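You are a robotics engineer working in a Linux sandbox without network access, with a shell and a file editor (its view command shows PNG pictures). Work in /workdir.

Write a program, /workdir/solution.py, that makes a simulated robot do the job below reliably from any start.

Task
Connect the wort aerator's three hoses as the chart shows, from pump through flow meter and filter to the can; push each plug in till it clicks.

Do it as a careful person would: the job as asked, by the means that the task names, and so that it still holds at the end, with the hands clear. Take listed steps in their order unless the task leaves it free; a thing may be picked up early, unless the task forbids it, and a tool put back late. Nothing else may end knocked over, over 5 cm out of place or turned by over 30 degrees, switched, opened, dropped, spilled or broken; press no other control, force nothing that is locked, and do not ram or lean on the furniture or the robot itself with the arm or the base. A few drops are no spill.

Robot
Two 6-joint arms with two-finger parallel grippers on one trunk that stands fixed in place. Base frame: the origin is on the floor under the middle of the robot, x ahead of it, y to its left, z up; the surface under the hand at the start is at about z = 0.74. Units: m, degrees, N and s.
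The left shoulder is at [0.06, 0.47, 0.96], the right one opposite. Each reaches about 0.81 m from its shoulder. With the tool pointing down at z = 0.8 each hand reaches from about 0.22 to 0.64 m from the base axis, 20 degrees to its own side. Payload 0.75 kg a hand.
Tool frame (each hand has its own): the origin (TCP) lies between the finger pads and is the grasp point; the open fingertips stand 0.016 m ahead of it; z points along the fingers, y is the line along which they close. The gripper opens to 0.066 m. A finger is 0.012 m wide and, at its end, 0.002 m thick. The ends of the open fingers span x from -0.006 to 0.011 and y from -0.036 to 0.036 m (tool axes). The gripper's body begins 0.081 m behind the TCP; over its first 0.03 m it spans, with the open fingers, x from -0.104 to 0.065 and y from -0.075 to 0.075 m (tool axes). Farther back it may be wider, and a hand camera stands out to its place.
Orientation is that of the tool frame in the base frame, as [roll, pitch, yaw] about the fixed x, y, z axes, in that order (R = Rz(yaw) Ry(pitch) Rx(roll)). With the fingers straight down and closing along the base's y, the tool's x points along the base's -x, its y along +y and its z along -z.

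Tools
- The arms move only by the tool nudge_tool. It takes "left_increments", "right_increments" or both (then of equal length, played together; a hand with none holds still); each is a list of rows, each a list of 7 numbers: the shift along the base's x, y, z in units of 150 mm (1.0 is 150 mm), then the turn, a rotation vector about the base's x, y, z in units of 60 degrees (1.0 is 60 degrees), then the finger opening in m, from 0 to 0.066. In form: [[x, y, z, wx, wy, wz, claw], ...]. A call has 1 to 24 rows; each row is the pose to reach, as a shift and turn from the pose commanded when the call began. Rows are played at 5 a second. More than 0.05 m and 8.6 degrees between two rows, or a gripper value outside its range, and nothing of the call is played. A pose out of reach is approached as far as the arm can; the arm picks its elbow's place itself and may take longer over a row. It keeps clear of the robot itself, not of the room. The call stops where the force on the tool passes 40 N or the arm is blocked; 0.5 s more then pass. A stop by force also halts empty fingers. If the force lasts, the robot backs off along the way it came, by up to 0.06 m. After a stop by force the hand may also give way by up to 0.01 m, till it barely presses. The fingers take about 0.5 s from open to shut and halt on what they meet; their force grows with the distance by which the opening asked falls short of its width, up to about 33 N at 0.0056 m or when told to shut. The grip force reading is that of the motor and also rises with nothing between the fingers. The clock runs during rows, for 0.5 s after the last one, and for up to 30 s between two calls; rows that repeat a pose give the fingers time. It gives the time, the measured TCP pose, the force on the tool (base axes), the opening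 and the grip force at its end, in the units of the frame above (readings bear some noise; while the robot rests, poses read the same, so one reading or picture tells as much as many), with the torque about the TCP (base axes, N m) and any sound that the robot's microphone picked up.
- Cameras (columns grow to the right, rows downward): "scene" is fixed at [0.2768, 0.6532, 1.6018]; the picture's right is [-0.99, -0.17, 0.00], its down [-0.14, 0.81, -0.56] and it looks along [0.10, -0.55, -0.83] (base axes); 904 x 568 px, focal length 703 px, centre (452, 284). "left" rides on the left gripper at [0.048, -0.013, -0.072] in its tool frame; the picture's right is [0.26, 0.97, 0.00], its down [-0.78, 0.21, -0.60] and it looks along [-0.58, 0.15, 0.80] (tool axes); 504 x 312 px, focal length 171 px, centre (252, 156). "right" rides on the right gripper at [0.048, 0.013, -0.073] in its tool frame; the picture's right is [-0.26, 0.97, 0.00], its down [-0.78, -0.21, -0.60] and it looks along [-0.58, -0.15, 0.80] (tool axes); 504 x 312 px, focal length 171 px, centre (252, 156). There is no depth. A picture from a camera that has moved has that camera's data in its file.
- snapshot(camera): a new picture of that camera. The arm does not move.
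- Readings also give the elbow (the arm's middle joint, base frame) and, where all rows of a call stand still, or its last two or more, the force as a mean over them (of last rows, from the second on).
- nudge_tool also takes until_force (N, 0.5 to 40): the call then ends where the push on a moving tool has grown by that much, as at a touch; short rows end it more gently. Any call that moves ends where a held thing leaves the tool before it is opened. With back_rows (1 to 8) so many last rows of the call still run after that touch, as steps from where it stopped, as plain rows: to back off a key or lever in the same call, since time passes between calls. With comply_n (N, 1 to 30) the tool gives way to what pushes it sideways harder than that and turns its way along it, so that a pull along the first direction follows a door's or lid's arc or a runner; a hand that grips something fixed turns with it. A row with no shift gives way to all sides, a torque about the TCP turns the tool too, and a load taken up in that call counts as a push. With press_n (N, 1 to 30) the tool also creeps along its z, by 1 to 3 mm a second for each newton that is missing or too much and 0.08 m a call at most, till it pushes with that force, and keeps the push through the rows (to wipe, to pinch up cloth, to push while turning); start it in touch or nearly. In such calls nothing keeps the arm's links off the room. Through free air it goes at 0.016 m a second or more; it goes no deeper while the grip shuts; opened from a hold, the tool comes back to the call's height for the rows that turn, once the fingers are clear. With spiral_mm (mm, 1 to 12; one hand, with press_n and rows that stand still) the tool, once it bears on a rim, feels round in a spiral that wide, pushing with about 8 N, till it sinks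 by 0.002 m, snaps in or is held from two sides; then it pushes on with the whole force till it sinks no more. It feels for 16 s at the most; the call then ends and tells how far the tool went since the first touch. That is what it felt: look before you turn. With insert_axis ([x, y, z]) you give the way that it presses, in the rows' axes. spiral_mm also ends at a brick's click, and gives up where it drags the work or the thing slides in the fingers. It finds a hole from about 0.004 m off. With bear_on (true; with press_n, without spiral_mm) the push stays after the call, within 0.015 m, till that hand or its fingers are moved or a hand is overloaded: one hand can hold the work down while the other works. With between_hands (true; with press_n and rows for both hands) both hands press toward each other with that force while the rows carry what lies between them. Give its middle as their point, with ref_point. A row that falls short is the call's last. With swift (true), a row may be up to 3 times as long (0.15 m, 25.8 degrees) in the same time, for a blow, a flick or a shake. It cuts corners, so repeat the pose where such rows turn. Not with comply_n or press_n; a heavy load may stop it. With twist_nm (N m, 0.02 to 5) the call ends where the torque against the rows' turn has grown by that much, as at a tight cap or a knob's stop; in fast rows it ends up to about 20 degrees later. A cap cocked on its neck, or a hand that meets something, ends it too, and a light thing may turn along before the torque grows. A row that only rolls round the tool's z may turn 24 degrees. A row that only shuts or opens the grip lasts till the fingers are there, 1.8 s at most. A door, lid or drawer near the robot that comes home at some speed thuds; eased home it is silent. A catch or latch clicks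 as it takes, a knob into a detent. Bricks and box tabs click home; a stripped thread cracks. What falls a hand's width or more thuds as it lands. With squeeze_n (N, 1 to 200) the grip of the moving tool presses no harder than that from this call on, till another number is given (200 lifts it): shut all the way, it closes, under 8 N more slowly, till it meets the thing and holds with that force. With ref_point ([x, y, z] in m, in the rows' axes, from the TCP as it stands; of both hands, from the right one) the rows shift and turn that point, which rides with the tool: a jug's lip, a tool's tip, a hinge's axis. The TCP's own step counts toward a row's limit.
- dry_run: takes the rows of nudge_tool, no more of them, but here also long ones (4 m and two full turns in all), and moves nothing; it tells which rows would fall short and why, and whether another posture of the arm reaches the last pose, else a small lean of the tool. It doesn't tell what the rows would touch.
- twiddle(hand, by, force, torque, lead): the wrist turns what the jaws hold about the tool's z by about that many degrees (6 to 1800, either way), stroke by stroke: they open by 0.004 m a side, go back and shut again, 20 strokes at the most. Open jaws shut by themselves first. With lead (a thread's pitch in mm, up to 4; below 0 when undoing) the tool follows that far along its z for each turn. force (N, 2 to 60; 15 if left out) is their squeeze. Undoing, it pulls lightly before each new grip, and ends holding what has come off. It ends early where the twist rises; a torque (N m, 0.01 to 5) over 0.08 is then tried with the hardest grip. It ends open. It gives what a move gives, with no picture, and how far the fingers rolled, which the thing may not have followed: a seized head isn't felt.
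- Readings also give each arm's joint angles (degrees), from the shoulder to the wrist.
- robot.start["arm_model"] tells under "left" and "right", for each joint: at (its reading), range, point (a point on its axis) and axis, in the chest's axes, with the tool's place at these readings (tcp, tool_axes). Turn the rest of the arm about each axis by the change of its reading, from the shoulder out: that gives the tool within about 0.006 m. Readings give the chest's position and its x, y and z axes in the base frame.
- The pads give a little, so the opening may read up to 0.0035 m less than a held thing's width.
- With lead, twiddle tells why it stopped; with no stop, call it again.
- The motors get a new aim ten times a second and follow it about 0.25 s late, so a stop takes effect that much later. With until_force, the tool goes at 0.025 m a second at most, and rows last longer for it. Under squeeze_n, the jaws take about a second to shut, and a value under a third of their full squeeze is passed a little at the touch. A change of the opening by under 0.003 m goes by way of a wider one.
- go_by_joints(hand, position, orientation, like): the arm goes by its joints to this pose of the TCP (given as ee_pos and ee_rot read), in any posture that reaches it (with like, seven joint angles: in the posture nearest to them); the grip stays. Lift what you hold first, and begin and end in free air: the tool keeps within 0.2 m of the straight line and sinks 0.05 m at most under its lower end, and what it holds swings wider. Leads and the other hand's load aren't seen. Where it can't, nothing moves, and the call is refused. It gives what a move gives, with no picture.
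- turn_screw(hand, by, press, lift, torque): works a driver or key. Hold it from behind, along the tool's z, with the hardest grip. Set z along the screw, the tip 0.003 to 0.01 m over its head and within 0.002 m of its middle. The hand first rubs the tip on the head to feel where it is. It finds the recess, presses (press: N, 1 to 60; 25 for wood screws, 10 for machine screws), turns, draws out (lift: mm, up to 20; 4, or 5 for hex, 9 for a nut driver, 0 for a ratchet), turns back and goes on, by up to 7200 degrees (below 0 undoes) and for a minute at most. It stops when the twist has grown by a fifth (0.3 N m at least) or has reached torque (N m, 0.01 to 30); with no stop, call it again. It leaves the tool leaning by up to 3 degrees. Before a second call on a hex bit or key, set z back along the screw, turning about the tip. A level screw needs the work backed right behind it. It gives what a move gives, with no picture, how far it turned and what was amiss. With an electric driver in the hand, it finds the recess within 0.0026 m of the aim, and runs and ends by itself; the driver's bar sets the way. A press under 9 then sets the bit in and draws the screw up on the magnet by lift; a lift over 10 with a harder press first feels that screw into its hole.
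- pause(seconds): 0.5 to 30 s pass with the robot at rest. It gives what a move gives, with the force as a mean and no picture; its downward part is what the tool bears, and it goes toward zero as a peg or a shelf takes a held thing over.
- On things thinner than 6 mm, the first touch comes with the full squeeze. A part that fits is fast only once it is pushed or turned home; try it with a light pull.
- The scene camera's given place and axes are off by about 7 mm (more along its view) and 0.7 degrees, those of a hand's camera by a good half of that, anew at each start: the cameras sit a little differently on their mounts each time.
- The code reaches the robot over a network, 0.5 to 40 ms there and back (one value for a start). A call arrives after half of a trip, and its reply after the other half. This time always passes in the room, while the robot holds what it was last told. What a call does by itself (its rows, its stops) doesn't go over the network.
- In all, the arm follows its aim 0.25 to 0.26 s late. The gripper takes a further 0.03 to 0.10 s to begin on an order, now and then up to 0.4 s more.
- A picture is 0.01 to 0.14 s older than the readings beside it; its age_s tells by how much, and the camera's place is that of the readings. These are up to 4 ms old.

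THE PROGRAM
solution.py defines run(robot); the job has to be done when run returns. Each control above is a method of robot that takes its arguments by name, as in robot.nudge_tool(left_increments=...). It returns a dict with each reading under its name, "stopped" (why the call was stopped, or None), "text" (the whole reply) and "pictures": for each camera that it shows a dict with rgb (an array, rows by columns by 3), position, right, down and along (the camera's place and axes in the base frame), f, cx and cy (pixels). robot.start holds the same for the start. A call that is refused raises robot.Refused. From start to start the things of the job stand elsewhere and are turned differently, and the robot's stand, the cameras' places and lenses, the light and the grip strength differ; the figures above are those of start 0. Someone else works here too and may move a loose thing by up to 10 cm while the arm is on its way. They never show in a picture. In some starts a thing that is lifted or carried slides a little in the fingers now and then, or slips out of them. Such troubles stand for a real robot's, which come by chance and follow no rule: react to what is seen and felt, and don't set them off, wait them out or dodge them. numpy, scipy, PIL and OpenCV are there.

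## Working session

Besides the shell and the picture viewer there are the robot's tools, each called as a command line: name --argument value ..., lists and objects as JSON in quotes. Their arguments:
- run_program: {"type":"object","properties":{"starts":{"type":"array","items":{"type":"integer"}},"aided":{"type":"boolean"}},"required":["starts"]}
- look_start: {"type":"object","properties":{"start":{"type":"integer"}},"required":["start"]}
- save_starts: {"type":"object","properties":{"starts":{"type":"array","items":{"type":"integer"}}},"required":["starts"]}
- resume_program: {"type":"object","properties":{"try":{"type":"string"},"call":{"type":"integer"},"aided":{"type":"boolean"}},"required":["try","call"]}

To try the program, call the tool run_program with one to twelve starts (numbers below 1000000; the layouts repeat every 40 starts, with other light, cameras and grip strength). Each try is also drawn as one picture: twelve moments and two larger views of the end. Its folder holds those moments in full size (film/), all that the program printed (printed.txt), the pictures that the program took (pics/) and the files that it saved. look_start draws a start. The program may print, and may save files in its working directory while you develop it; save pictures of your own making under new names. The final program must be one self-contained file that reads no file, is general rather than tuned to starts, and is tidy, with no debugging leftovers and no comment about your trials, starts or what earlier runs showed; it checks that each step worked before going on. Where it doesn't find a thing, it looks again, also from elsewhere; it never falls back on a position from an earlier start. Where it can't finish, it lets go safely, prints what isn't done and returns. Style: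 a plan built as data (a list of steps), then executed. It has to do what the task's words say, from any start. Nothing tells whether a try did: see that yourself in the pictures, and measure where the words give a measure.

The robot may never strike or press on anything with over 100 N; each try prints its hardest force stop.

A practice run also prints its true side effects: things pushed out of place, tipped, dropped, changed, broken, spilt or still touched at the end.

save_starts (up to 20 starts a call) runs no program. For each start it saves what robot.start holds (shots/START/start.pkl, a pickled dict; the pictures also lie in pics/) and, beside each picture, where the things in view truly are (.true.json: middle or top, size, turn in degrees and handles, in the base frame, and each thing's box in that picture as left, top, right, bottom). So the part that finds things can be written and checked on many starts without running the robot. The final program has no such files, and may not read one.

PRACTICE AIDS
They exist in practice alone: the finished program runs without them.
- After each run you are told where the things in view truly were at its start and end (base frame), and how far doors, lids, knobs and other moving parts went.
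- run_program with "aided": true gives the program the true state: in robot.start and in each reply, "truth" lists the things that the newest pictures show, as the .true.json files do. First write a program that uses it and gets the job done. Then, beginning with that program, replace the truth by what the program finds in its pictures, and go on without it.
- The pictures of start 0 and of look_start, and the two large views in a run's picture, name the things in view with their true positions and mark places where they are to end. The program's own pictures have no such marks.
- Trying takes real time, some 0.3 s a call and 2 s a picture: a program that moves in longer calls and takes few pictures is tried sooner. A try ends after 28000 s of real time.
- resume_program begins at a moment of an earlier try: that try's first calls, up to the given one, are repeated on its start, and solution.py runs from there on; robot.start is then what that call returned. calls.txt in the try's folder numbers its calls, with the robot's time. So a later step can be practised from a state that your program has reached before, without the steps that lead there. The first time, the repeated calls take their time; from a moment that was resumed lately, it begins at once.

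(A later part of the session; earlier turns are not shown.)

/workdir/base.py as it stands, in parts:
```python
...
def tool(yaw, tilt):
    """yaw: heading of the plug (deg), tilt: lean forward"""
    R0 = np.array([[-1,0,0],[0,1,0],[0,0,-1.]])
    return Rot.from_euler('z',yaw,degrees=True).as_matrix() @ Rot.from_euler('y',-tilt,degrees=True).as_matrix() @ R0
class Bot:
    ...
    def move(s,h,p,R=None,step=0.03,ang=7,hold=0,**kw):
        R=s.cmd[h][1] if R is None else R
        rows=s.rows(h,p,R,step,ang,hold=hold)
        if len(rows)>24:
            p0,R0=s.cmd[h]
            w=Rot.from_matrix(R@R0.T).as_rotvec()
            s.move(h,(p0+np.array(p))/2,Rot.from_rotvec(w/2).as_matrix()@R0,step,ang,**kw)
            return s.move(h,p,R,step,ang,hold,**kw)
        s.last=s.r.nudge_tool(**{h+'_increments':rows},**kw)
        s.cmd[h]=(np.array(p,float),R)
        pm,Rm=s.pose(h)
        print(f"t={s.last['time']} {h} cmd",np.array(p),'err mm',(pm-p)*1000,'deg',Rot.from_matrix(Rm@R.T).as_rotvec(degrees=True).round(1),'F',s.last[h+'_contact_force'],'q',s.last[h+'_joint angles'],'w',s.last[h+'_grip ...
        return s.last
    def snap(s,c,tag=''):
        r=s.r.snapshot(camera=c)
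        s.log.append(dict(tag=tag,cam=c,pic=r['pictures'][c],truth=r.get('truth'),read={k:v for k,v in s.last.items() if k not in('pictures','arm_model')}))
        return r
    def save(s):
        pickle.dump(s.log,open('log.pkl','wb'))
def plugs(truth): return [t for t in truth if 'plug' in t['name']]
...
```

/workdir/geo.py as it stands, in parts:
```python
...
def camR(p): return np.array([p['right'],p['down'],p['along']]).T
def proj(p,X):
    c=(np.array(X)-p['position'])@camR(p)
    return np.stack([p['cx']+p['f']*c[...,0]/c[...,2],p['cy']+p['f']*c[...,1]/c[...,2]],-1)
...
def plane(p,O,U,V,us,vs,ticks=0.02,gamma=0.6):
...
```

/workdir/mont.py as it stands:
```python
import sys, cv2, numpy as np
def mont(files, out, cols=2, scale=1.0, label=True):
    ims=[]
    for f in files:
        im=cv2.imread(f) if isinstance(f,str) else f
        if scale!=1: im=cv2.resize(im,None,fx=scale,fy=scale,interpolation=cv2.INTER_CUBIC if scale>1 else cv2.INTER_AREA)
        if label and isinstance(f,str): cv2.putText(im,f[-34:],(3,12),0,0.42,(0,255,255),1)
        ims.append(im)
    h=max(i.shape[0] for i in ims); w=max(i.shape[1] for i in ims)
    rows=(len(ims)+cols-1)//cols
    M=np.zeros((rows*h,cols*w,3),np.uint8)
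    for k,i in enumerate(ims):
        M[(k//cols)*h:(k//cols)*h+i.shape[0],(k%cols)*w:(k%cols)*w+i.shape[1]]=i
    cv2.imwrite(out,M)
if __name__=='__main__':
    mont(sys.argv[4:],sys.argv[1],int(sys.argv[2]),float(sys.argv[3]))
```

```bash
cd /workdir; head -6 runs/008_start0/printed.txt | cut -c1-900
```

```text
dy 0 dz 0 yaw 0 pitch 0 sp 5 got [-3. -1.  0.] -> snap 5.6s end [0. 0. 0.] rel [ 4. -0. -9.] [0.0065, -0.0003, -0.0003] stopped in row 10 (left hand): it sank and bears again, or is held fro
dy 2 dz 0 yaw 0 pitch 0 sp 5 got [-3.  2. -1.] -> snap 7.8s end [ 0.  0. -2.] rel [ 4. -0. -9.] [0.0062, -0.0005, -0.0004] stopped in row 10 (left hand): it sank and bears again, or is held fro
dy -2 dz 0 yaw 0 pitch 0 sp 5 got [-4. -3.  0.] -> snap 5.1s end [ 0. -1. -1.] rel [ 3. -1. -8.] [0.0127, 0.0025, 0.0001] stopped in row 10 (left hand): it sank and bears again, or is held fro
dy 0 dz 2 yaw 0 pitch 0 sp 5 got [-4.  1.  1.] -> snap 4.0s end [ 0.  0. -1.] rel [ 3.  0. -9.] [0.0059, -0.0002, 0.0004] stopped in row 10 (left hand): it sank and bears again, or is held fro
dy 0 dz -2 yaw 0 pitch 0 sp 5 got [-4. -1. -2.] -> None 2.6s end [-5. -1. -2.] rel [ 3. -1. -8.] [0.0061, -0.0002, -0.0002] stopped in row 10 (left hand): it sank and bears again, or is held fro
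dy 3.5 dz 0 yaw 0 pitch 0 sp 5 got [-4.  4. -1.] -> snap 14.4s end [ 0. -1.  1.] rel [ 2. -1. -8.] [0.0101, -0.0006, 0.0042] stopped in row 10 (left hand): it sank and bears again, or is held fro
```

```bash
cd /workdir; python3 - <<'EOF'
import pickle
rig={0:(0.5155,0.321),1:(0.496,0.376),2:(0.502,0.284),3:(0.582,0.312),4:(0.564,0.17),5:(0.442,0.368),6:(0.574,0.344),7:(0.562,0.368),8:(0.574,0.316),9:(0.478,0.366),10:(0.472,0.208),11:(0.52,0.27),12:(0.584,0.328),13:(0.57,0.222),14:(0.512,0.292),15:(0.56,0.314),16:(0.524,0.262),17:(0.506,0.18),18:(0.574,0.32),19:(0.544,0.222)}
t={}
for s in rig:
    d=pickle.load(open(f'shots/{s}/start.pkl','rb')); t[tuple(float(x) for x in d['pictures']['scene']['position'].round(2))]=rig[s]
open('rigs.py','w').write('RIG='+repr(rig)+'\nRIGCAM='+repr(t)+'\n')
EOF
cat >> base.py <<'EOF'
def tool3(yaw,tilt,roll):
    return Rot.from_euler('z',yaw,degrees=True).as_matrix()@Rot.from_euler('x',roll,degrees=True).as_matrix()@tool(0,tilt)
EOF
cat base.py rigs.py > solution.py; cat >> solution.py <<'EOF'
def run(robot):
  b=Bot(robot)
  c=robot.start['pictures']['scene']['position']
  xs,yp=RIGCAM[min(RIGCAM,key=lambda k:np.linalg.norm(np.array(k)-c))]
  b.log.append(dict(tag='model',model=robot.start['arm_model'],rig=(xs,yp),truth=robot.start['truth']))
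  P=plugs(robot.start['truth'])
  with contextlib.redirect_stdout(io.StringIO()):
    for h,s in (('left',1),('right',-1)):
        b.move(h,[0.27,s*0.25,1.02],tool(-s*12,17)); b.snap(h,'over1')
        b.move(h,[0.30,s*0.22,1.02],tool(-s*12,35)); b.snap(h,'over2')
        b.move(h,[0.2,s*0.40,1.05],tool(0,10))
    b.snap('scene','scene')
    for h,s in (('left',1),('right',-1)):
        ys=[yp,yp-0.1,yp-0.2,yp-0.3] if s>0 else [yp-0.556,yp-0.45,yp-0.35,yp-0.25]
        for y in ys:
            b.move(h,[xs-0.15,y,0.87],tool(0,45)); b.snap(h,'sweep')
        for y in ys[::-1][1:]:
            b.move(h,[xs-0.08,y,0.84],tool3(0,33,-s*20)); b.snap(h,'sweep2')
        b.grip[h]=0.016
        for y in ([yp,yp-0.145,yp-0.215] if s>0 else [yp-0.556,yp-0.398,yp-0.328]):
            b.move(h,[xs-0.055,y-s*0.01,0.80],tool3(0,33,-s*15)); b.snap(h,'view')
        b.move(h,[xs-0.15,b.cmd[h][0][1],0.88],tool(0,30))
        b.grip[h]=0.035
        cand=sorted([p for p in P if s*(p['centre'][1]-yp+0.28)>0],key=lambda p:p['centre'][0])
        if cand:
            p=np.array(cand[0]['centre'])
            R=tool(s*88,30)
            b.move(h,p+[0,-s*0.02,0.13],R); b.snap(h,'hover')
            b.move(h,p+[0,0,0.05],R); b.snap(h,'close')
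            b.move(h,p+[0,0,0.13],R)
        b.grip[h]=0.066
        b.move(h,[0.2,s*0.40,1.05],tool(0,10))
  b.save()
EOF
```

```text
(no output)
```

run_program --starts '[0,1,3,4,5,6,9,10]' --aided true

```text
start 0: the program ran to its end; ended at 58 s after 65 calls; force stops 0; side effects: none; picture: runs/009_start0/film.png
truly, at the start (base frame, m): yellow hose middle [0.369, 0.141, 0.744]; hose plug middle [0.38, 0.403, 0.748], turned 179.0 degrees; hose plug middle [0.381, -0.12, 0.748], turned 1.0 degrees; red hose middle [0.287, 0.09, 0.744]; hose plug middle [0.312, 0.35, 0.748], turned 176.0 degrees; hose plug middle [0.284, -0.172, 0.748], turned -2.0 degrees; blue hose middle [0.428, 0.067, 0.744]; hose plug middle [0.405, 0.328, 0.748], turned -173.0 degrees; hose plug middle [0.473, -0.19, 0.748], turned 8.0 degrees
truly, at the end (base frame, m): yellow hose middle [0.369, 0.141, 0.744]; hose plug middle [0.38, 0.403, 0.748], turned 179.0 degrees; hose plug middle [0.381, -0.12, 0.748], turned 1.0 degrees; red hose middle [0.287, 0.09, 0.744]; hose plug middle [0.312, 0.35, 0.748], turned 176.0 degrees; hose plug middle [0.284, -0.172, 0.748], turned -2.0 degrees; blue hose middle [0.428, 0.067, 0.744]; hose plug middle [0.405, 0.328, 0.748], turned -173.0 degrees; hose plug middle [0.473, -0.19, 0.748], turned 8.0 degrees

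start 1: the program ran to its end; ended at 60 s after 65 calls; force stops 0; side effects: none; picture: runs/009_start1/film.png
truly, at the start (base frame, m): yellow hose middle [0.331, 0.196, 0.746]; hose plug middle [0.339, 0.44, 0.748], turned -5.0 degrees; hose plug middle [0.458, -0.006, 0.748], turned -122.0 degrees; red hose middle [0.417, 0.008, 0.745]; hose plug middle [0.382, 0.266, 0.748], turned -13.0 degrees; hose plug middle [0.483, -0.244, 0.748], turned -169.0 degrees; blue hose middle [0.371, 0.02, 0.744]; hose plug middle [0.445, 0.263, 0.748], turned 166.0 degrees; hose plug middle [0.366, -0.233, 0.748], turned -4.0 degrees
truly, at the end (base frame, m): yellow hose middle [0.331, 0.196, 0.746]; hose plug middle [0.339, 0.44, 0.748], turned -5.0 degrees; hose plug middle [0.458, -0.006, 0.748], turned -122.0 degrees; red hose middle [0.417, 0.008, 0.745]; hose plug middle [0.382, 0.266, 0.748], turned -13.0 degrees; hose plug middle [0.483, -0.244, 0.748], turned -169.0 degrees; blue hose middle [0.371, 0.02, 0.744]; hose plug middle [0.445, 0.263, 0.748], turned 166.0 degrees; hose plug middle [0.366, -0.233, 0.748], turned -4.0 degrees

start 3: the program ran to its end; ended at 60 s after 65 calls; force stops 1, the hardest at 51 N; side effects: none; picture: runs/009_start3/film.png
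truly, at the start (base frame, m): yellow hose middle [0.317, 0.121, 0.744]; hose plug middle [0.34, 0.382, 0.748], turned 177.0 degrees; hose plug middle [0.316, -0.141, 0.748], turned -2.0 degrees; red hose middle [0.486, 0.093, 0.746]; hose plug middle [0.513, 0.347, 0.748], turned 173.0 degrees; hose plug middle [0.52, -0.161, 0.748], turned 2.0 degrees; blue hose middle [0.502, -0.033, 0.744]; hose plug middle [0.561, 0.221, 0.748], turned 175.0 degrees; hose plug middle [0.471, -0.291, 0.748], turned -6.0 degrees
truly, at the end (base frame, m): yellow hose middle [0.317, 0.121, 0.744]; hose plug middle [0.34, 0.382, 0.748], turned 177.0 degrees; hose plug middle [0.316, -0.141, 0.748], turned -2.0 degrees; red hose middle [0.486, 0.093, 0.746]; hose plug middle [0.513, 0.347, 0.748], turned 173.0 degrees; hose plug middle [0.52, -0.161, 0.748], turned 2.0 degrees; blue hose middle [0.502, -0.033, 0.744]; hose plug middle [0.561, 0.221, 0.748], turned 175.0 degrees; hose plug middle [0.471, -0.291, 0.748], turned -6.0 degrees; funnel lid middle [0.405, 0.75, 0.752], turned -90.0 degrees; drying board middle [0.57, 0.74, 0.746], turned -90.0 degrees; gasket ring middle [0.535, 0.782, 0.755], turned -90.0 degrees; funnel lid middle [0.405, 0.85, 0.752], turned -90.0 degrees

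start 4: the program ran to its end; ended at 60 s after 65 calls; force stops 0; side effects: none; picture: runs/009_start4/film.png
truly, at the start (base frame, m): yellow hose middle [0.473, 0.016, 0.744]; hose plug middle [0.444, 0.274, 0.748], turned -165.0 degrees; hose plug middle [0.521, -0.241, 0.748], turned 8.0 degrees; red hose middle [0.365, -0.06, 0.744]; hose plug middle [0.293, 0.191, 0.748], turned -158.0 degrees; hose plug middle [0.429, -0.312, 0.748], turned 2.0 degrees; blue hose middle [0.39, -0.15, 0.747]; hose plug middle [0.484, 0.086, 0.748], turned 172.0 degrees; hose plug middle [0.361, -0.403, 0.748], turned -5.0 degrees
truly, at the end (base frame, m): yellow hose middle [0.473, 0.016, 0.744]; hose plug middle [0.444, 0.274, 0.748], turned -165.0 degrees; hose plug middle [0.521, -0.241, 0.748], turned 8.0 degrees; red hose middle [0.365, -0.06, 0.744]; hose plug middle [0.293, 0.191, 0.748], turned -158.0 degrees; hose plug middle [0.429, -0.312, 0.748], turned 2.0 degrees; blue hose middle [0.39, -0.15, 0.747]; hose plug middle [0.484, 0.086, 0.748], turned 172.0 degrees; hose plug middle [0.361, -0.403, 0.748], turned -5.0 degrees; funnel lid middle [0.405, 0.6, 0.752], turned -90.0 degrees

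start 5: the program ran to its end; ended at 60 s after 65 calls; force stops 0; side effects: none; picture: runs/009_start5/film.png
truly, at the start (base frame, m): yellow hose middle [0.27, 0.187, 0.745]; hose plug middle [0.292, 0.448, 0.748], turned -2.0 degrees; hose plug middle [0.268, -0.074, 0.748], turned -175.0 degrees; red hose middle [0.385, 0.219, 0.744]; hose plug middle [0.409, 0.48, 0.748], turned 176.0 degrees; hose plug middle [0.383, -0.043, 0.748], turned -2.0 degrees; blue hose middle [0.271, 0.068, 0.744]; hose plug middle [0.223, 0.324, 0.748], turned -168.0 degrees; hose plug middle [0.344, -0.182, 0.748], turned 11.0 degrees; hose chart middle [0.719, 0.131, 0.898], turned -103.0 degrees
truly, at the end (base frame, m): yellow hose middle [0.27, 0.187, 0.745]; hose plug middle [0.292, 0.448, 0.748], turned -2.0 degrees; hose plug middle [0.268, -0.074, 0.748], turned -175.0 degrees; red hose middle [0.385, 0.219, 0.744]; hose plug middle [0.409, 0.48, 0.748], turned 176.0 degrees; hose plug middle [0.383, -0.043, 0.748], turned -2.0 degrees; blue hose middle [0.271, 0.068, 0.744]; hose plug middle [0.223, 0.324, 0.748], turned -168.0 degrees; hose plug middle [0.344, -0.182, 0.748], turned 11.0 degrees

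start 6: the program ran to its end; ended at 58 s after 65 calls; force stops 1, the hardest at 47 N; side effects: none; picture: runs/009_start6/film.png
truly, at the start (base frame, m): yellow hose middle [0.427, 0.235, 0.744]; hose plug middle [0.451, 0.495, 0.748], turned 176.0 degrees; hose plug middle [0.426, -0.027, 0.748], turned -2.0 degrees; red hose middle [0.485, 0.118, 0.744]; hose plug middle [0.462, 0.378, 0.748], turned -173.0 degrees; hose plug middle [0.53, -0.14, 0.748], turned 8.0 degrees; blue hose middle [0.564, 0.137, 0.744]; hose plug middle [0.562, 0.399, 0.748], turned -178.0 degrees; hose plug middle [0.59, -0.124, 0.748], turned 3.0 degrees
truly, at the end (base frame, m): yellow hose middle [0.427, 0.235, 0.744]; hose plug middle [0.451, 0.495, 0.748], turned 176.0 degrees; hose plug middle [0.426, -0.027, 0.748], turned -2.0 degrees; red hose middle [0.485, 0.118, 0.744]; hose plug middle [0.53, -0.14, 0.748], turned 8.0 degrees; blue hose middle [0.564, 0.137, 0.744]; hose plug middle [0.59, -0.124, 0.748], turned 3.0 degrees; gasket ring middle [0.535, 0.748, 0.755], turned -90.0 degrees; funnel lid middle [0.405, 0.8, 0.752], turned -90.0 degrees; drying board middle [0.57, 0.79, 0.746], turned -90.0 degrees; gasket ring middle [0.535, 0.832, 0.755], turned -90.0 degrees

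start 9: the program ran to its end; ended at 59 s after 65 calls; force stops 0; side effects: none; picture: runs/009_start9/film.png
truly, at the start (base frame, m): yellow hose middle [0.279, 0.25, 0.744]; hose plug middle [0.338, 0.504, 0.748], turned 171.0 degrees; hose plug middle [0.261, -0.009, 0.748], turned 177.0 degrees; red hose middle [0.391, 0.122, 0.744]; hose plug middle [0.394, 0.384, 0.748], turned -178.0 degrees; hose plug middle [0.412, -0.139, 0.748], turned 2.0 degrees; blue hose middle [0.31, 0.047, 0.744]; hose plug middle [0.383, 0.293, 0.748], turned -23.0 degrees; hose plug middle [0.309, -0.211, 0.748], turned -178.0 degrees
truly, at the end (base frame, m): yellow hose middle [0.279, 0.25, 0.744]; hose plug middle [0.338, 0.504, 0.748], turned 171.0 degrees; hose plug middle [0.261, -0.009, 0.748], turned 177.0 degrees; red hose middle [0.391, 0.122, 0.744]; hose plug middle [0.394, 0.384, 0.748], turned -178.0 degrees; hose plug middle [0.412, -0.139, 0.748], turned 2.0 degrees; blue hose middle [0.31, 0.047, 0.744]; hose plug middle [0.383, 0.293, 0.748], turned -23.0 degrees; hose plug middle [0.309, -0.211, 0.748], turned -178.0 degrees

start 10: the program ran to its end; ended at 57 s after 65 calls; force stops 0; side effects: none; picture: runs/009_start10/film.png
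truly, at the start (base frame, m): yellow hose middle [0.233, -0.072, 0.744]; hose plug middle [0.247, 0.19, 0.748], turned 179.0 degrees; hose plug middle [0.243, -0.333, 0.748], turned 1.0 degrees; red hose middle [0.429, 0.035, 0.744]; hose plug middle [0.467, 0.294, 0.748], turned 174.0 degrees; hose plug middle [0.413, -0.226, 0.748], turned -5.0 degrees; blue hose middle [0.36, -0.077, 0.744]; hose plug middle [0.417, 0.178, 0.748], turned 169.0 degrees; hose plug middle [0.325, -0.337, 0.748], turned -10.0 degrees
truly, at the end (base frame, m): yellow hose middle [0.233, -0.072, 0.744]; hose plug middle [0.247, 0.19, 0.748], turned 179.0 degrees; hose plug middle [0.243, -0.333, 0.748], turned 1.0 degrees; red hose middle [0.429, 0.035, 0.744]; hose plug middle [0.467, 0.294, 0.748], turned 174.0 degrees; hose plug middle [0.413, -0.226, 0.748], turned -5.0 degrees; blue hose middle [0.36, -0.077, 0.744]; hose plug middle [0.417, 0.178, 0.748], turned 169.0 degrees; hose plug middle [0.325, -0.337, 0.748], turned -10.0 degrees; funnel lid middle [0.305, 0.65, 0.752], turned -90.0 degrees
```

```bash
cd /workdir; ls runs
```

```text
002_start0
003_start0
004_start0
005_start0
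006_start0
007_start0
008_start0
009_start0
009_start1
009_start10
009_start3
009_start4
009_start5
009_start6
009_start9
```

```bash
cd /workdir; python3 - <<'EOF'
from geo import *
from mont import mont
for s in (3,6):
    L=pickle.load(open(f'runs/009_start{s}/log.pkl','rb'))
    for e in L[1:]:
        if e['read']['stopped']: print(s,e['tag'],e['cam'],e['read']['stopped'],e['read'][e['cam']+'_ee_pos'],e['read'][e['cam']+'_contact_force'])
ims=[]
for s in (1,5,6):
    L=pickle.load(open(f'runs/009_start{s}/log.pkl','rb'))
    ims+=[e['pic']['rgb'][...,::-1].copy() for e in L[1:5]]
mont(ims,'view/a.png',4,0.95)
ims=[]
for s in (0,1,4,5,9,10):
    L=pickle.load(open(f'runs/009_start{s}/log.pkl','rb'))
    ims+=[cv2.resize(e['pic']['rgb'][115:215,205:305,::-1],None,fx=3,fy=3,interpolation=cv2.INTER_CUBIC) for e in L[1:] if e['tag']=='view']
mont(ims,'view/b.png',6)
EOF
grep -n -i stop runs/009_start3/calls.txt runs/009_start6/calls.txt | head
```

```text
3 view left stopped in row 5 (left hand): the arm was blocked; the commanded pose is now the measured one [0.5204, 0.2446, 0.7958] [-2.5, 0.6, 0.7]
3 close left stopped in row 3 (left hand): the force on the tool passed its limit at 51 N (the readings are from after the stop); the commanded pose is now the measured one [0.4276, 0.522, 0.7639] [-3.5, -1.4, 4.4]
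6 close left stopped in row 3 (left hand): the force on the tool passed its limit at 47 N (the readings are from after the stop); the commanded pose is now the measured one [0.5397, 0.6538, 0.7593] [-3.0, -2.5, 5.5]
```

View /workdir/view/a.png

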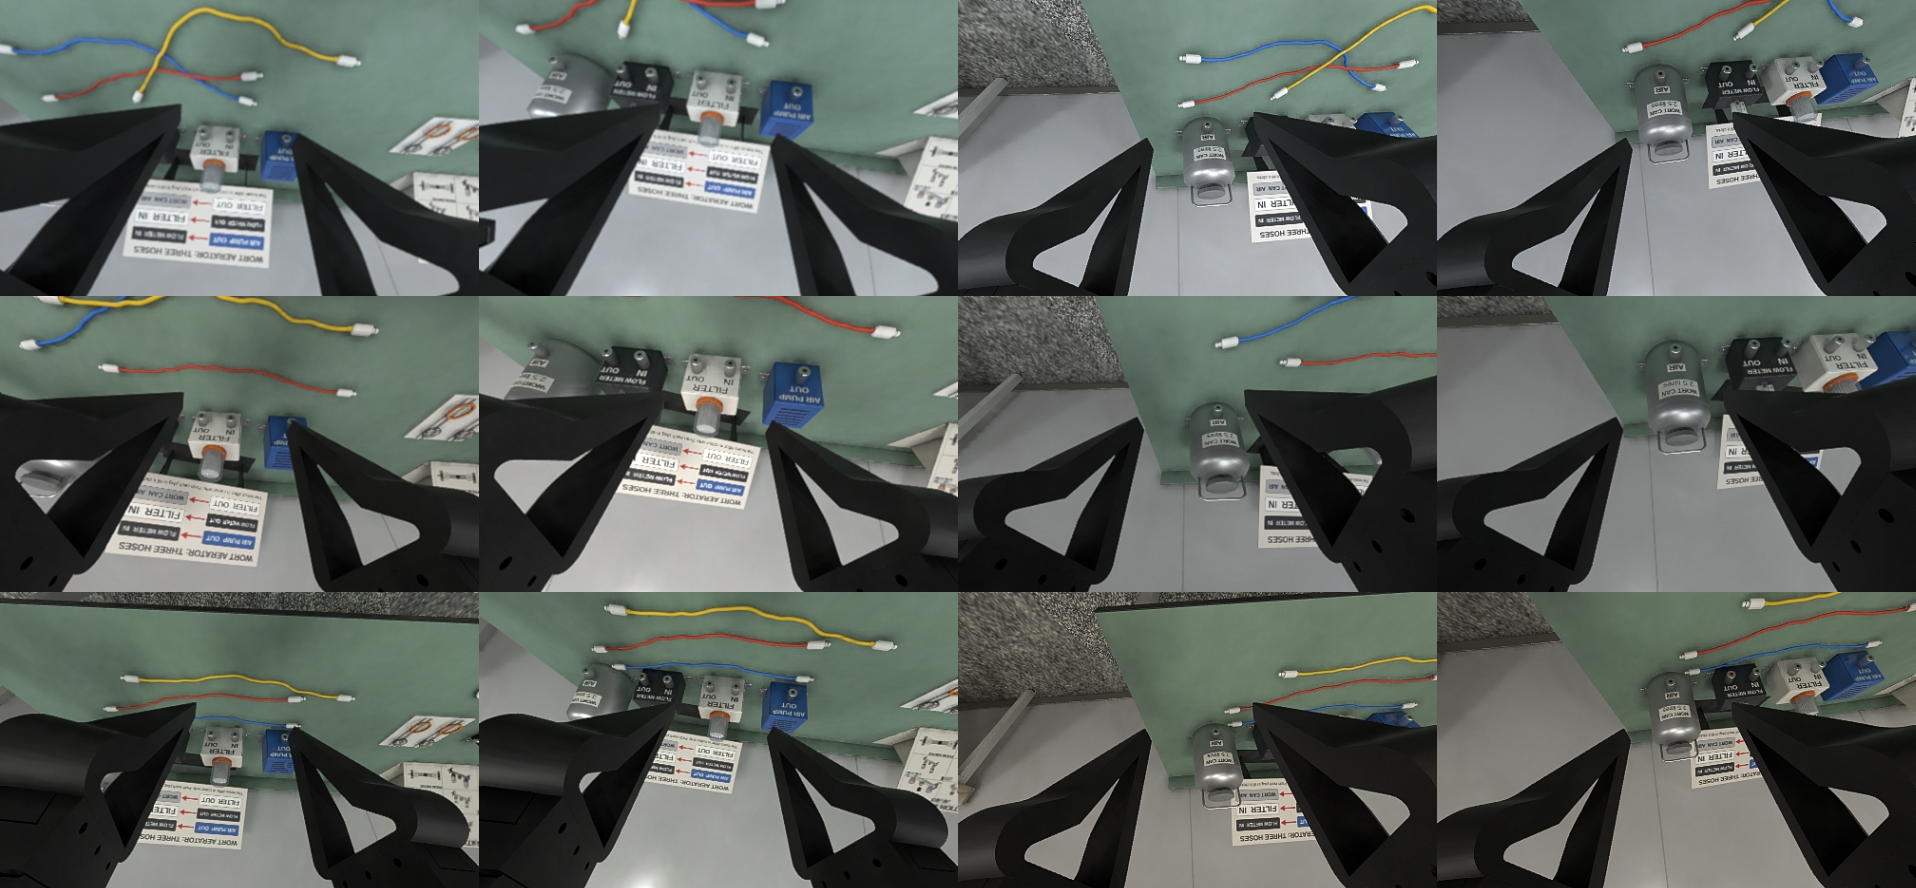

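View /workdir/view/b.png

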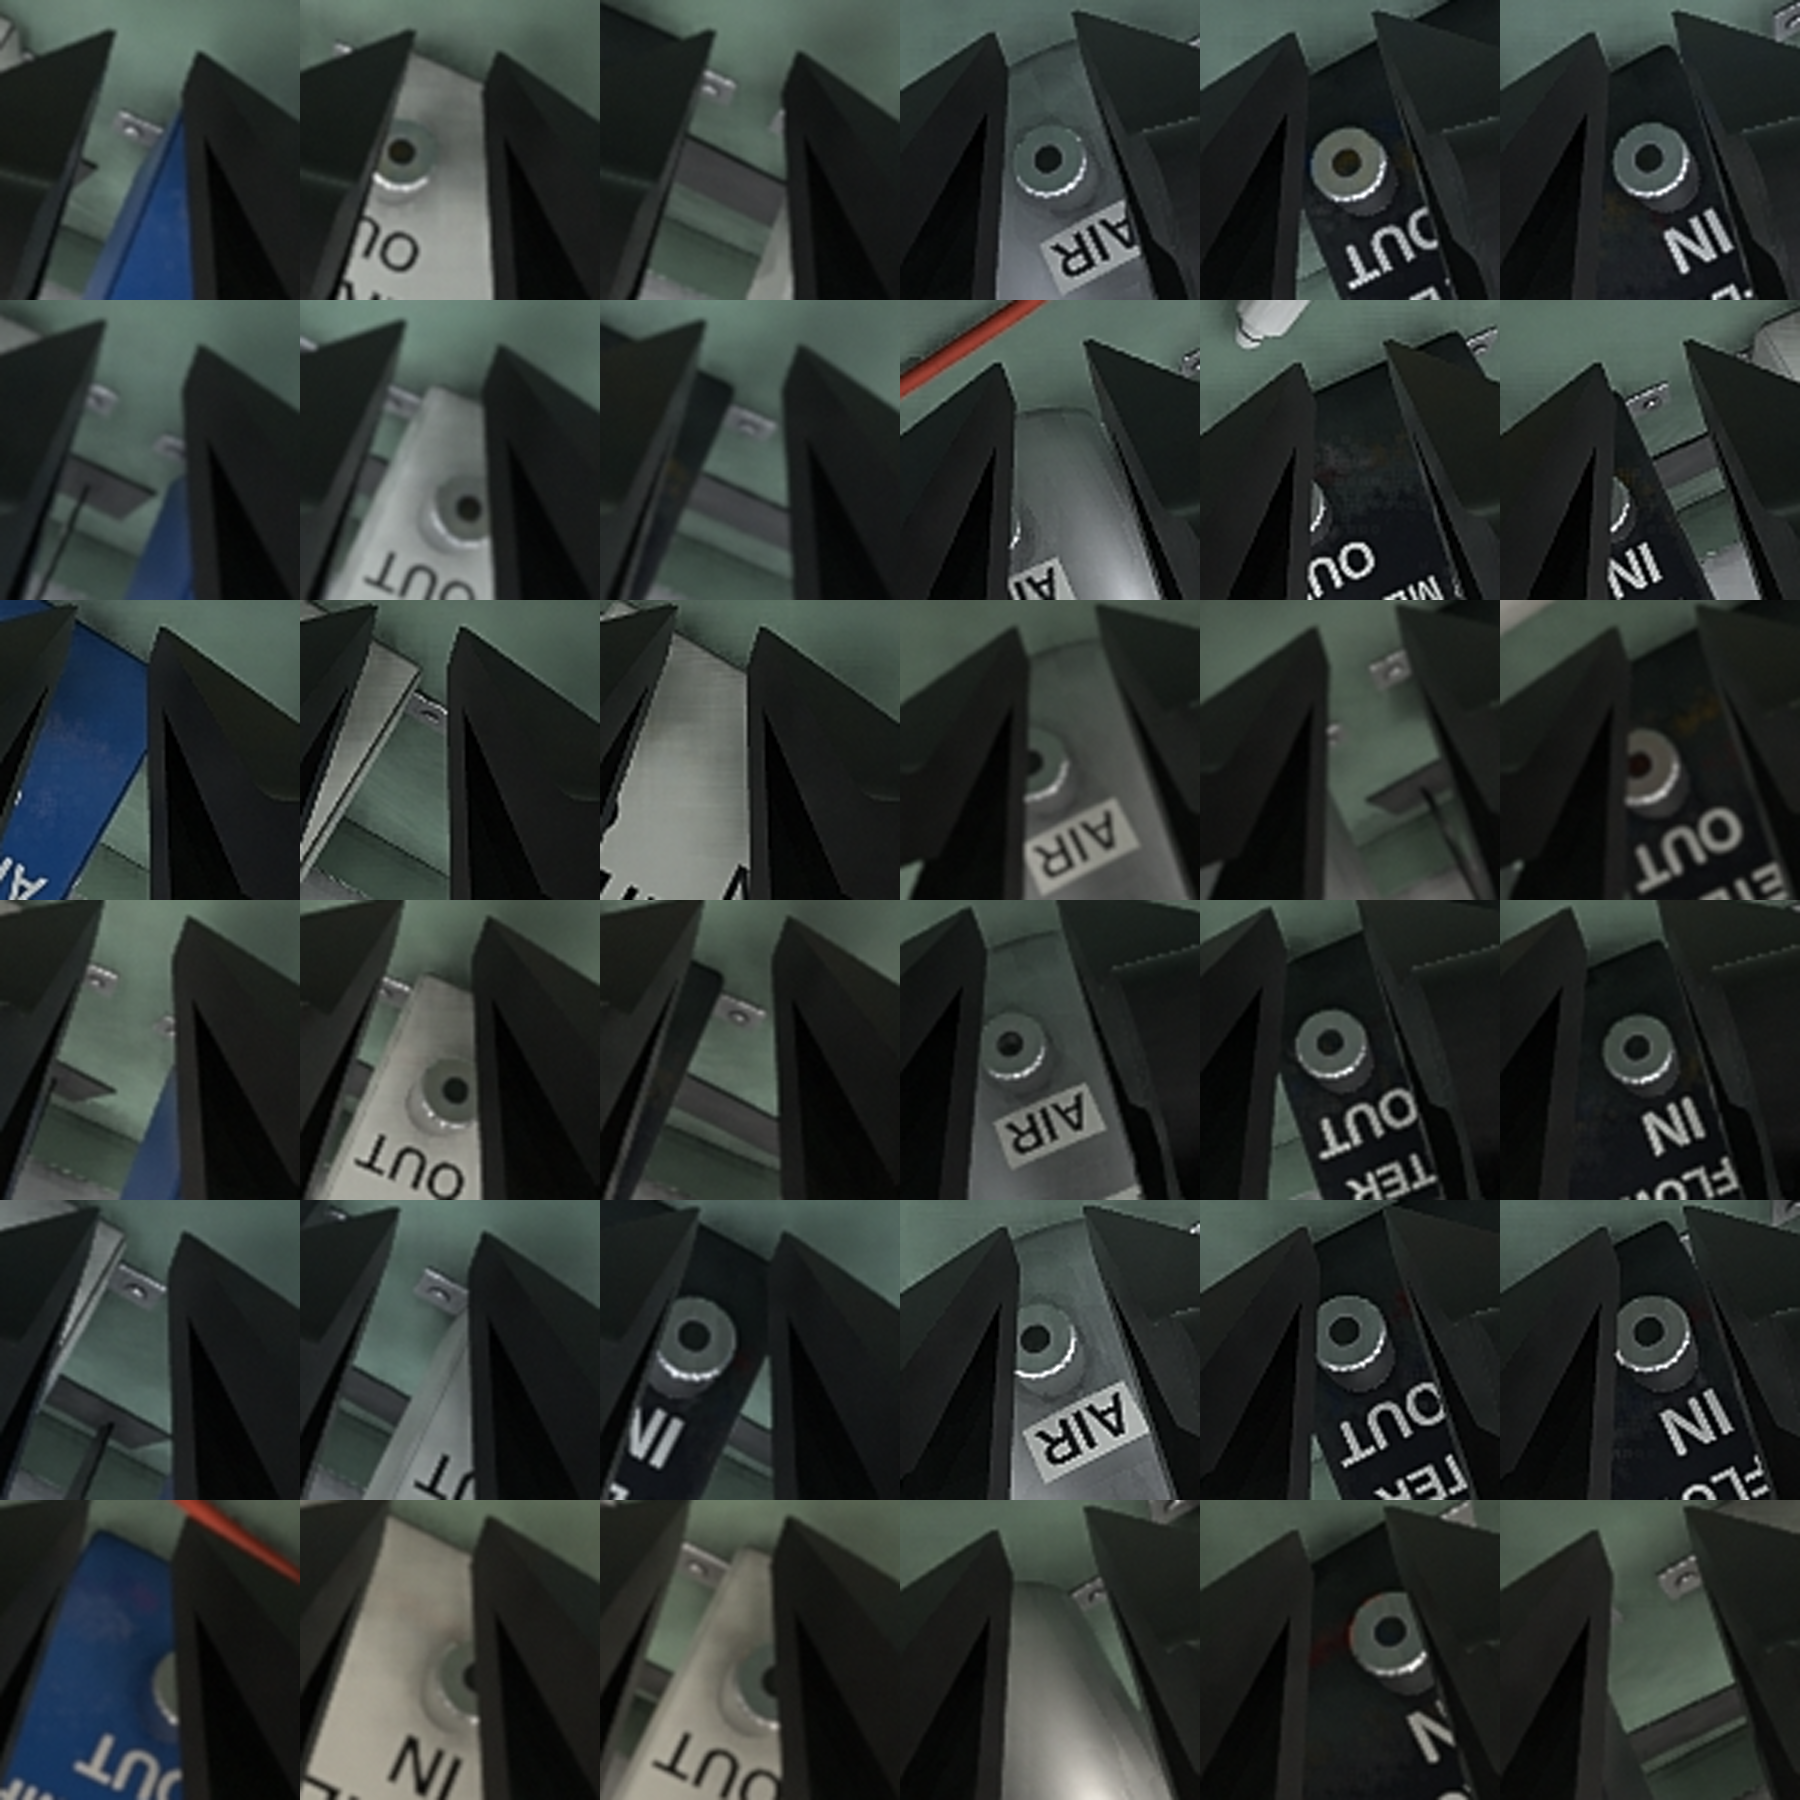

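```bash
cd /workdir; python3 - <<'EOF'
from geo import *
for s in (0,6):
    L=pickle.load(open(f'runs/009_start{s}/log.pkl','rb'))
    print(L[0]['rig'])
    for e in L[1:]:
        h=e['cam']
        if h!='left': continue
        r=e['read']
        extra=[l for l in r['text'].split('\n') if not l.startswith(('left_','right_','chest','time','left joints'))]
        print(s,e['tag'],r['time'],r[h+'_ee_pos'],r[h+'_ee_rot'],r[h+'_joint angles'],extra)
EOF
```

```text
(0.5155, 0.321)
0 over1 1.5 [0.2684, 0.2511, 1.0212] [-179.7, 16.5, 168.5] [53.5, -18.4, 0.0, 118.2, -11.5, 68.1, 45.0] []
0 over2 2.6 [0.2988, 0.2216, 1.0232] [-179.3, 35.0, 168.4] [60.3, -17.5, 0.0, 122.4, -31.3, 54.2, 62.3] []
0 sweep 11.7 [0.3656, 0.3233, 0.874] [-178.6, 45.1, -178.9] [41.4, -2.1, 0.0, 147.5, -95.2, 27.5, 128.4] []
0 sweep 13.0 [0.3619, 0.2264, 0.8712] [180.0, 45.0, 179.3] [56.4, 8.7, 0.0, 132.9, -77.7, 36.8, 120.8] []
0 sweep 14.3 [0.3628, 0.1271, 0.8689] [179.7, 45.1, 179.2] [64.7, 21.0, 0.0, 113.2, -65.3, 44.6, 112.7] []
0 sweep 15.7 [0.3646, 0.0256, 0.866] [179.5, 45.2, 179.1] [69.8, 35.2, 0.0, 87.9, -55.5, 53.7, 102.4] []
0 sweep2 17.2 [0.4328, 0.1249, 0.83] [-157.6, 30.7, -167.9] [47.7, 25.8, 0.0, 110.1, -55.7, 15.2, 104.3] []
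0 sweep2 18.5 [0.4309, 0.221, 0.8359] [-156.9, 30.3, -167.3] [36.2, 16.4, 0.0, 125.6, -80.4, 5.3, 121.2] []
0 sweep2 19.7 [0.4315, 0.2619, 0.8357] [-157.8, 30.0, -168.0] [30.0, 13.7, 0.0, 130.0, -101.0, 1.7, 136.4] ['left hand out of reach, approached as far as the arm can: row 2 (row 2: joint 6 at its end (1 is at the shoulder); short by 0.009 m and 0.0 degrees)']
0 view 20.7 [0.4521, 0.2553, 0.7998] [-162.4, 31.3, -170.5] [31.1, 22.5, 0.0, 124.7, -113.6, 5.8, 147.5] []
0 view 22.2 [0.4526, 0.1118, 0.8019] [-162.9, 31.8, -171.1] [48.0, 33.3, 0.0, 102.2, -52.7, 19.1, 98.7] []
0 view 23.4 [0.4548, 0.0428, 0.7995] [-163.0, 31.8, -171.0] [53.4, 41.4, 0.0, 86.4, -42.4, 27.5, 91.4] []
0 hover 28.0 [0.3126, 0.2711, 0.8788] [179.2, 31.4, -93.1] [50.5, 18.2, 0.0, 107.9, -20.3, 79.2, 145.9] []
0 close 29.2 [0.3142, 0.2895, 0.8042] [-179.8, 30.6, -92.0] [48.5, 25.5, 0.0, 114.2, -22.9, 65.1, 150.7] []
(0.574, 0.344)
6 over1 2.0 [0.2694, 0.2484, 1.0206] [179.6, 16.8, 167.8] [54.0, -17.8, 0.0, 117.8, -12.2, 68.1, 45.2] []
6 over2 3.1 [0.2981, 0.2228, 1.0248] [-179.7, 35.4, 168.2] [60.6, -17.7, 0.0, 122.4, -32.0, 54.7, 62.8] []
6 sweep 13.0 [0.4181, 0.3457, 0.8724] [-179.5, 44.9, -179.6] [29.6, 2.7, 0.0, 141.3, -103.1, 20.7, 126.1] []
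6 sweep 14.3 [0.4204, 0.2449, 0.8718] [179.8, 45.3, 179.4] [45.8, 11.8, 0.0, 128.0, -81.7, 30.8, 115.7] []
6 sweep 15.7 [0.4212, 0.1475, 0.8686] [179.5, 45.4, 179.2] [55.8, 22.7, 0.0, 110.4, -67.8, 39.4, 107.4] []
6 sweep 17.0 [0.4203, 0.0469, 0.8669] [179.2, 45.4, 179.1] [62.8, 35.7, 0.0, 86.9, -56.7, 49.3, 97.8] []
6 sweep2 18.6 [0.4922, 0.1483, 0.8273] [-158.2, 30.8, -167.8] [39.8, 29.8, 0.0, 103.0, -37.8, 13.6, 80.1] []
6 sweep2 20.1 [0.4901, 0.2445, 0.8309] [-157.8, 30.4, -168.4] [27.8, 22.0, 0.0, 116.7, -5.0, 4.3, 38.2] []
6 sweep2 21.6 [0.4914, 0.3438, 0.8341] [-157.0, 30.5, -167.6] [12.2, 17.3, 0.0, 124.5, 79.6, 9.4, -58.2] []
6 view 22.6 [0.5125, 0.3359, 0.8006] [-162.3, 31.5, -170.6] [14.7, 25.1, 0.0, 119.2, 85.8, 4.3, -65.4] []
6 view 24.1 [0.5135, 0.296, 0.799] [-161.8, 32.2, -170.1] [20.8, 26.8, 0.0, 116.6, 81.1, 0.6, -55.5] ["left hand out of reach, approached as far as the arm can: row 2 (row 2: the arm can't take that pose from this posture; short by 0.018 m and 0.0 degrees)"]
6 view 24.8 [0.5136, 0.2959, 0.7991] [-161.7, 32.1, -169.9] [20.8, 26.9, 0.0, 116.6, 80.8, 0.6, -55.2] ["left hand out of reach, approached as far as the arm can: row 1 (row 1: the arm can't take that pose from this posture; short by 0.024 m and 0.0 degrees)"]
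6 hover 28.7 [0.5387, 0.6466, 0.7971] [-162.1, 32.9, -82.5] [-8.8, 35.8, 0.0, 99.0, 124.0, -37.9, -53.1] []
6 close 30.0 [0.5397, 0.6538, 0.7593] [-163.3, 34.5, -84.4] [-9.2, 41.6, 0.0, 97.9, 117.3, -36.0, -47.8] ['stops so far: 1, the hardest at 47 N', 'stopped in row 3 (left hand): the force on the tool passed its limit at 47 N (the readings are from after the stop); the commanded pose is now the measured one']
```

```bash
cd /workdir; cat > sock1.py <<'EOF'
from geo import *
from scipy import ndimage as ndi
def rectify(p,img,O,U,V,us,vs):
    a,b=np.meshgrid(us,vs); X=np.array(O)+a[...,None]*np.array(U)+b[...,None]*np.array(V)
    c=(X-p['position'])@camR(p); z=np.maximum(c[...,2],1e-3)
    u=(p['cx']-0.5+p['f']*c[...,0]/z).astype(np.float32); v=(p['cy']-0.5+p['f']*c[...,1]/z).astype(np.float32)
    return cv2.remap(img,u,v,cv2.INTER_LINEAR),X
def find_sockets(p,xs,yr=(-0.5,0.5),thr=0.7):
    g=p['rgb'].astype(np.float32).mean(2)
    st=0.0007
    us=np.arange(yr[0],yr[1],st); vs=np.arange(0.74,0.84,st)
    im,X=rectify(p,g,[xs,0,0],[0,1,0],[0,0,1],us,vs)
    best=np.full(im.shape,-1,np.float32); sc=np.zeros(im.shape)
    dist=xs-p['position'][0]
    for s in (0.85,1,1.17):
        n=int(0.009*s/st); yy,xx=np.mgrid[-n:n+1,-n:n+1]*st/s; r=np.hypot(xx,yy)
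        t=1/(1+np.exp(-(r-0.0042)/(dist/171*0.55)))
        m=(r<0.0088).astype(np.float32); t=((t-(t*m).sum()/m.sum())*m).astype(np.float32)
        mean=cv2.filter2D(im,-1,m/m.sum()); var=cv2.filter2D(im*im,-1,m/m.sum())-mean**2
        c=cv2.filter2D(im,-1,t)/np.sqrt((t*t).sum()*m.sum()*(np.maximum(var,0)+9))
        sc[c>best]=s; best=np.maximum(best,c)
    out=[]
    for i,j in zip(*np.nonzero((best==ndi.maximum_filter(best,15))&(best>thr))):
        if not(0<i<im.shape[0]-1 and 0<j<im.shape[1]-1): continue
        f=lambda a,b,c:0.5*(a-c)/(a-2*b+c)
        P=X[i,j]+st*np.array([0,f(*best[i,j-1:j+2]),f(*best[i-1:i+2,j])])
        out.append((P,float(best[i,j]),sc[i,j]))
    return out,im,best
if __name__=='__main__':
    from mont import mont
    OFF=np.array([0,-.145,-.215,-.328,-.398,-.556])
    ims=[];tp=[];fp=[]
    for s in (0,1,3,4,5,6,9,10):
        L=pickle.load(open(f'runs/009_start{s}/log.pkl','rb')); xs,yp=L[0]['rig']
        for e in L[1:]:
            if e['tag'] in('sweep','sweep2'):
                o,im,b=find_sockets(e['pic'],xs,(yp-0.62,yp+0.08),0.55)
                v=cv2.cvtColor(np.clip(im*1.3,0,255).astype(np.uint8),8)[::-1,::-1].copy()
                for P,c,k in o:
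                    ok=np.min(abs(P[1]-yp-OFF))<0.025 and abs(P[2]-0.79)<0.018
                    (tp if ok else fp).append(c)
                    q=(int((yp+0.08-P[1])/0.0007),int((0.84-P[2])/0.0007))
                    cv2.circle(v,q,18,(0,255,0) if c>0.75 else (0,0,255),1); cv2.putText(v,'%.2f'%c,(q[0]+18,q[1]),0,0.45,(0,255,255))
                if s in(1,4): ims.append(v)
    print(np.histogram(tp,np.arange(.55,1.01,.05))[0],np.histogram(fp,np.arange(.55,1.01,.05))[0])
    mont(ims[:24],'view/a.png',2,0.9)
EOF
python3 sock1.py
```

```text
[ 86  39  24   9   1   1   5  43 278] [362 157  56  11   7   2   7  18  92]
```

View /workdir/view/a.png

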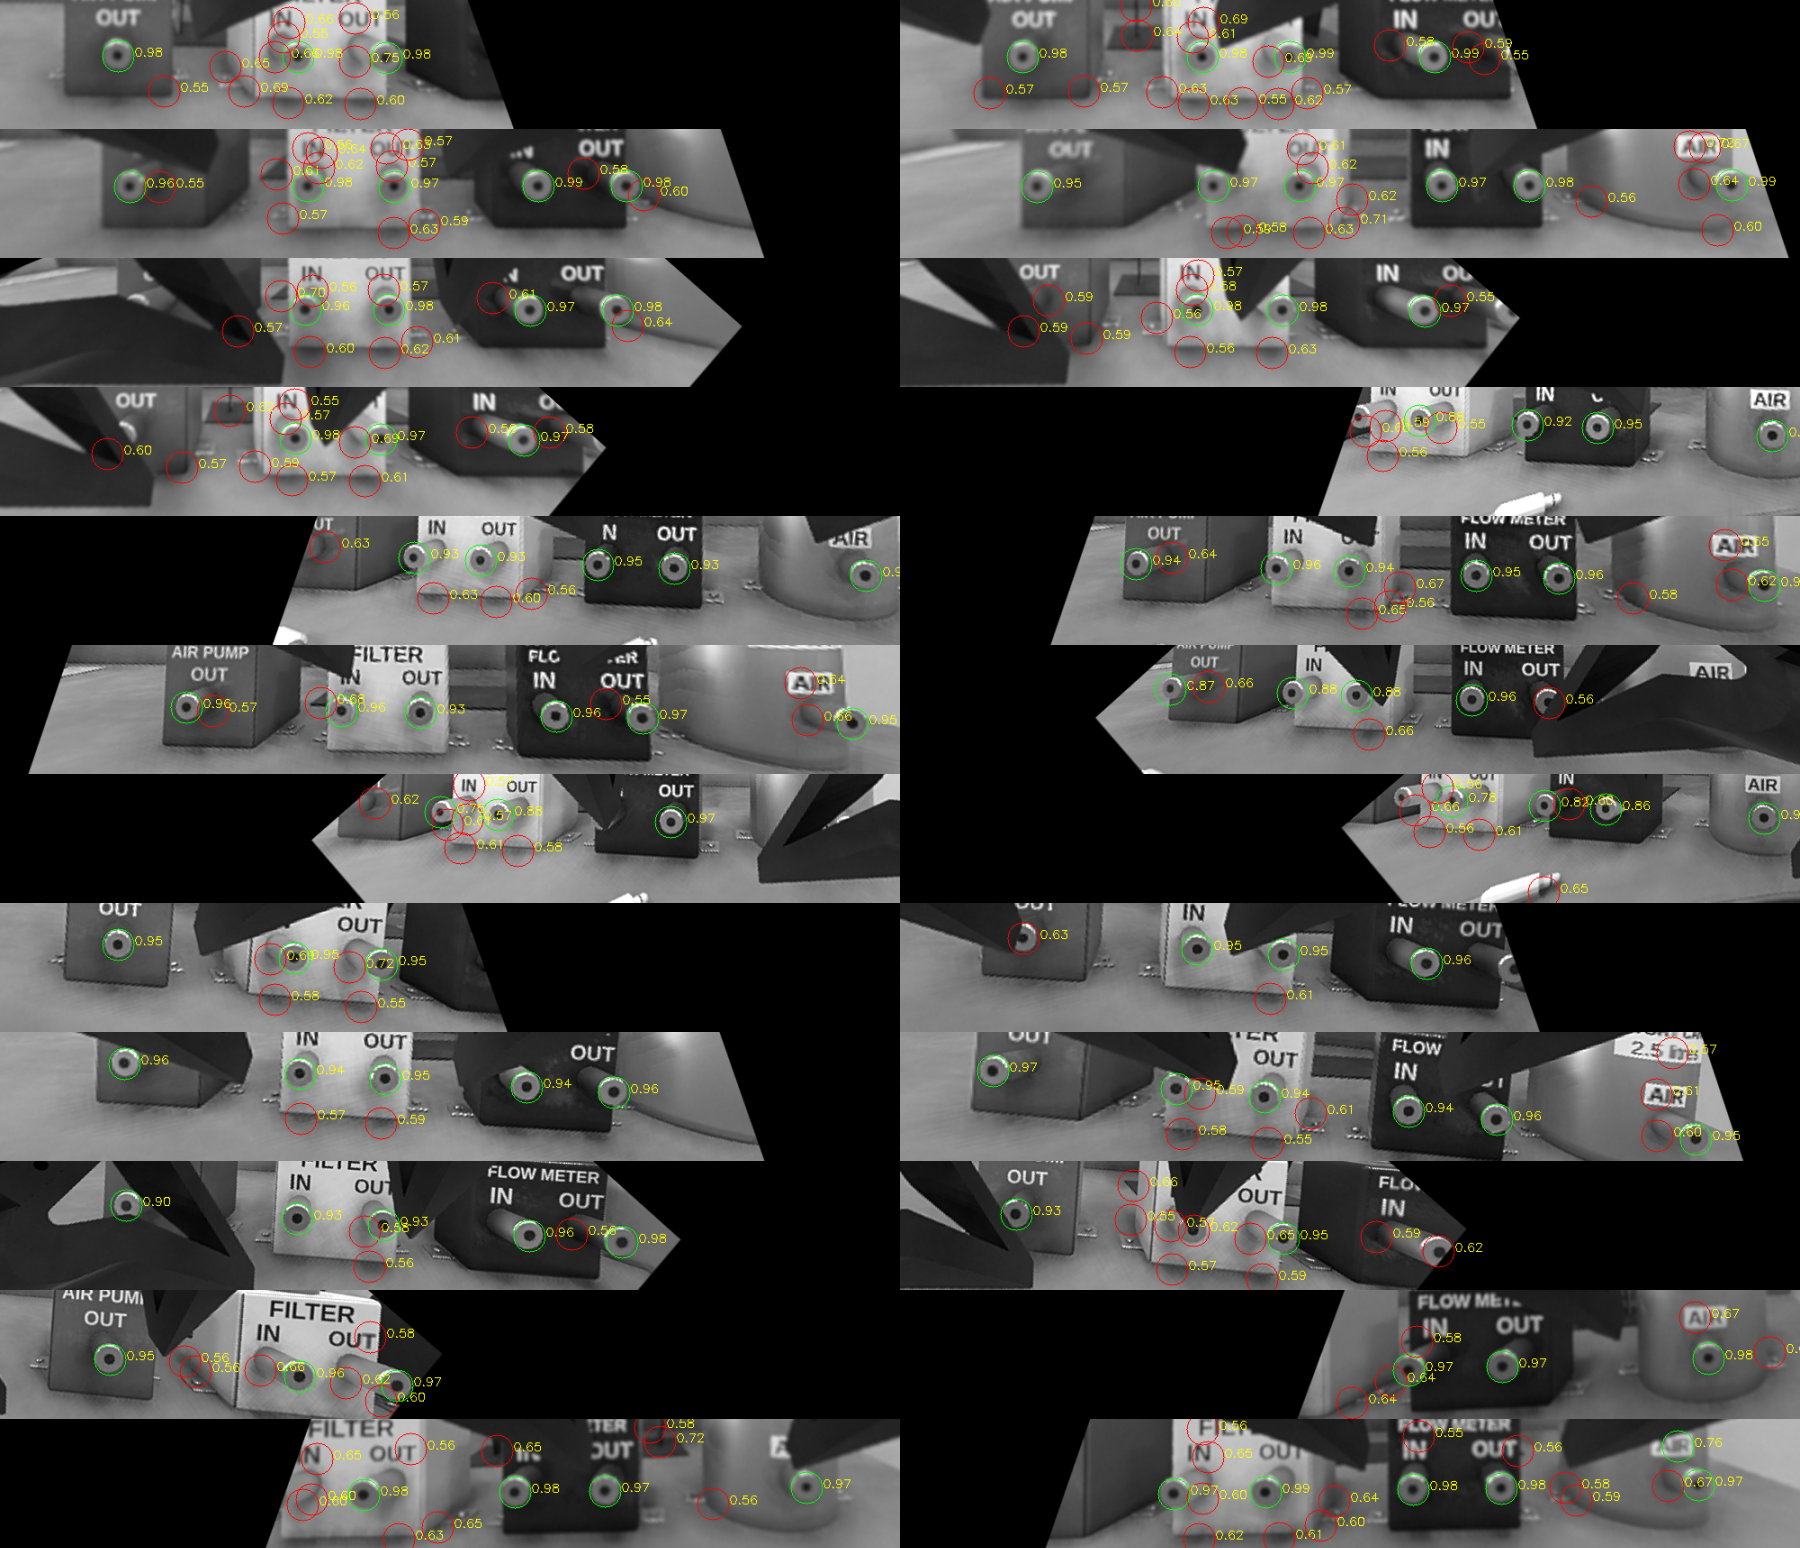

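```bash
cd /workdir; python3 - <<'EOF'
from geo import *
from mont import mont
ims=[]
L=pickle.load(open('runs/006_start0/log.pkl','rb'))
for i,c in ((15,(0.381,-0.12)),(17,(0.381,-0.12)),(13,(0.473,-0.19)),(5,(0.405,0.328))):
    p=L[i]['pic']; C=np.array([*c,0.748]); v=C-p['position']; v[1]=0; v/=np.linalg.norm(v); V=np.cross(v,[0,1,0])
    ims.append(plane(p,C,[0,1,0],V,np.arange(-0.045,0.045,0.0001),np.arange(-0.018,0.018,0.0001),0.005,1))
mont(ims,'view/a.png',2)
ims=[]
for s in (0,1,4,5,9,10):
    L=pickle.load(open(f'runs/009_start{s}/log.pkl','rb'))
    ims+=[e['pic']['rgb'][:200,110:410,::-1].copy() for e in L[1:] if e['tag'] in('hover','close')]
mont(ims,'view/b.png',6,1)
EOF
```

```text
(no output)
```

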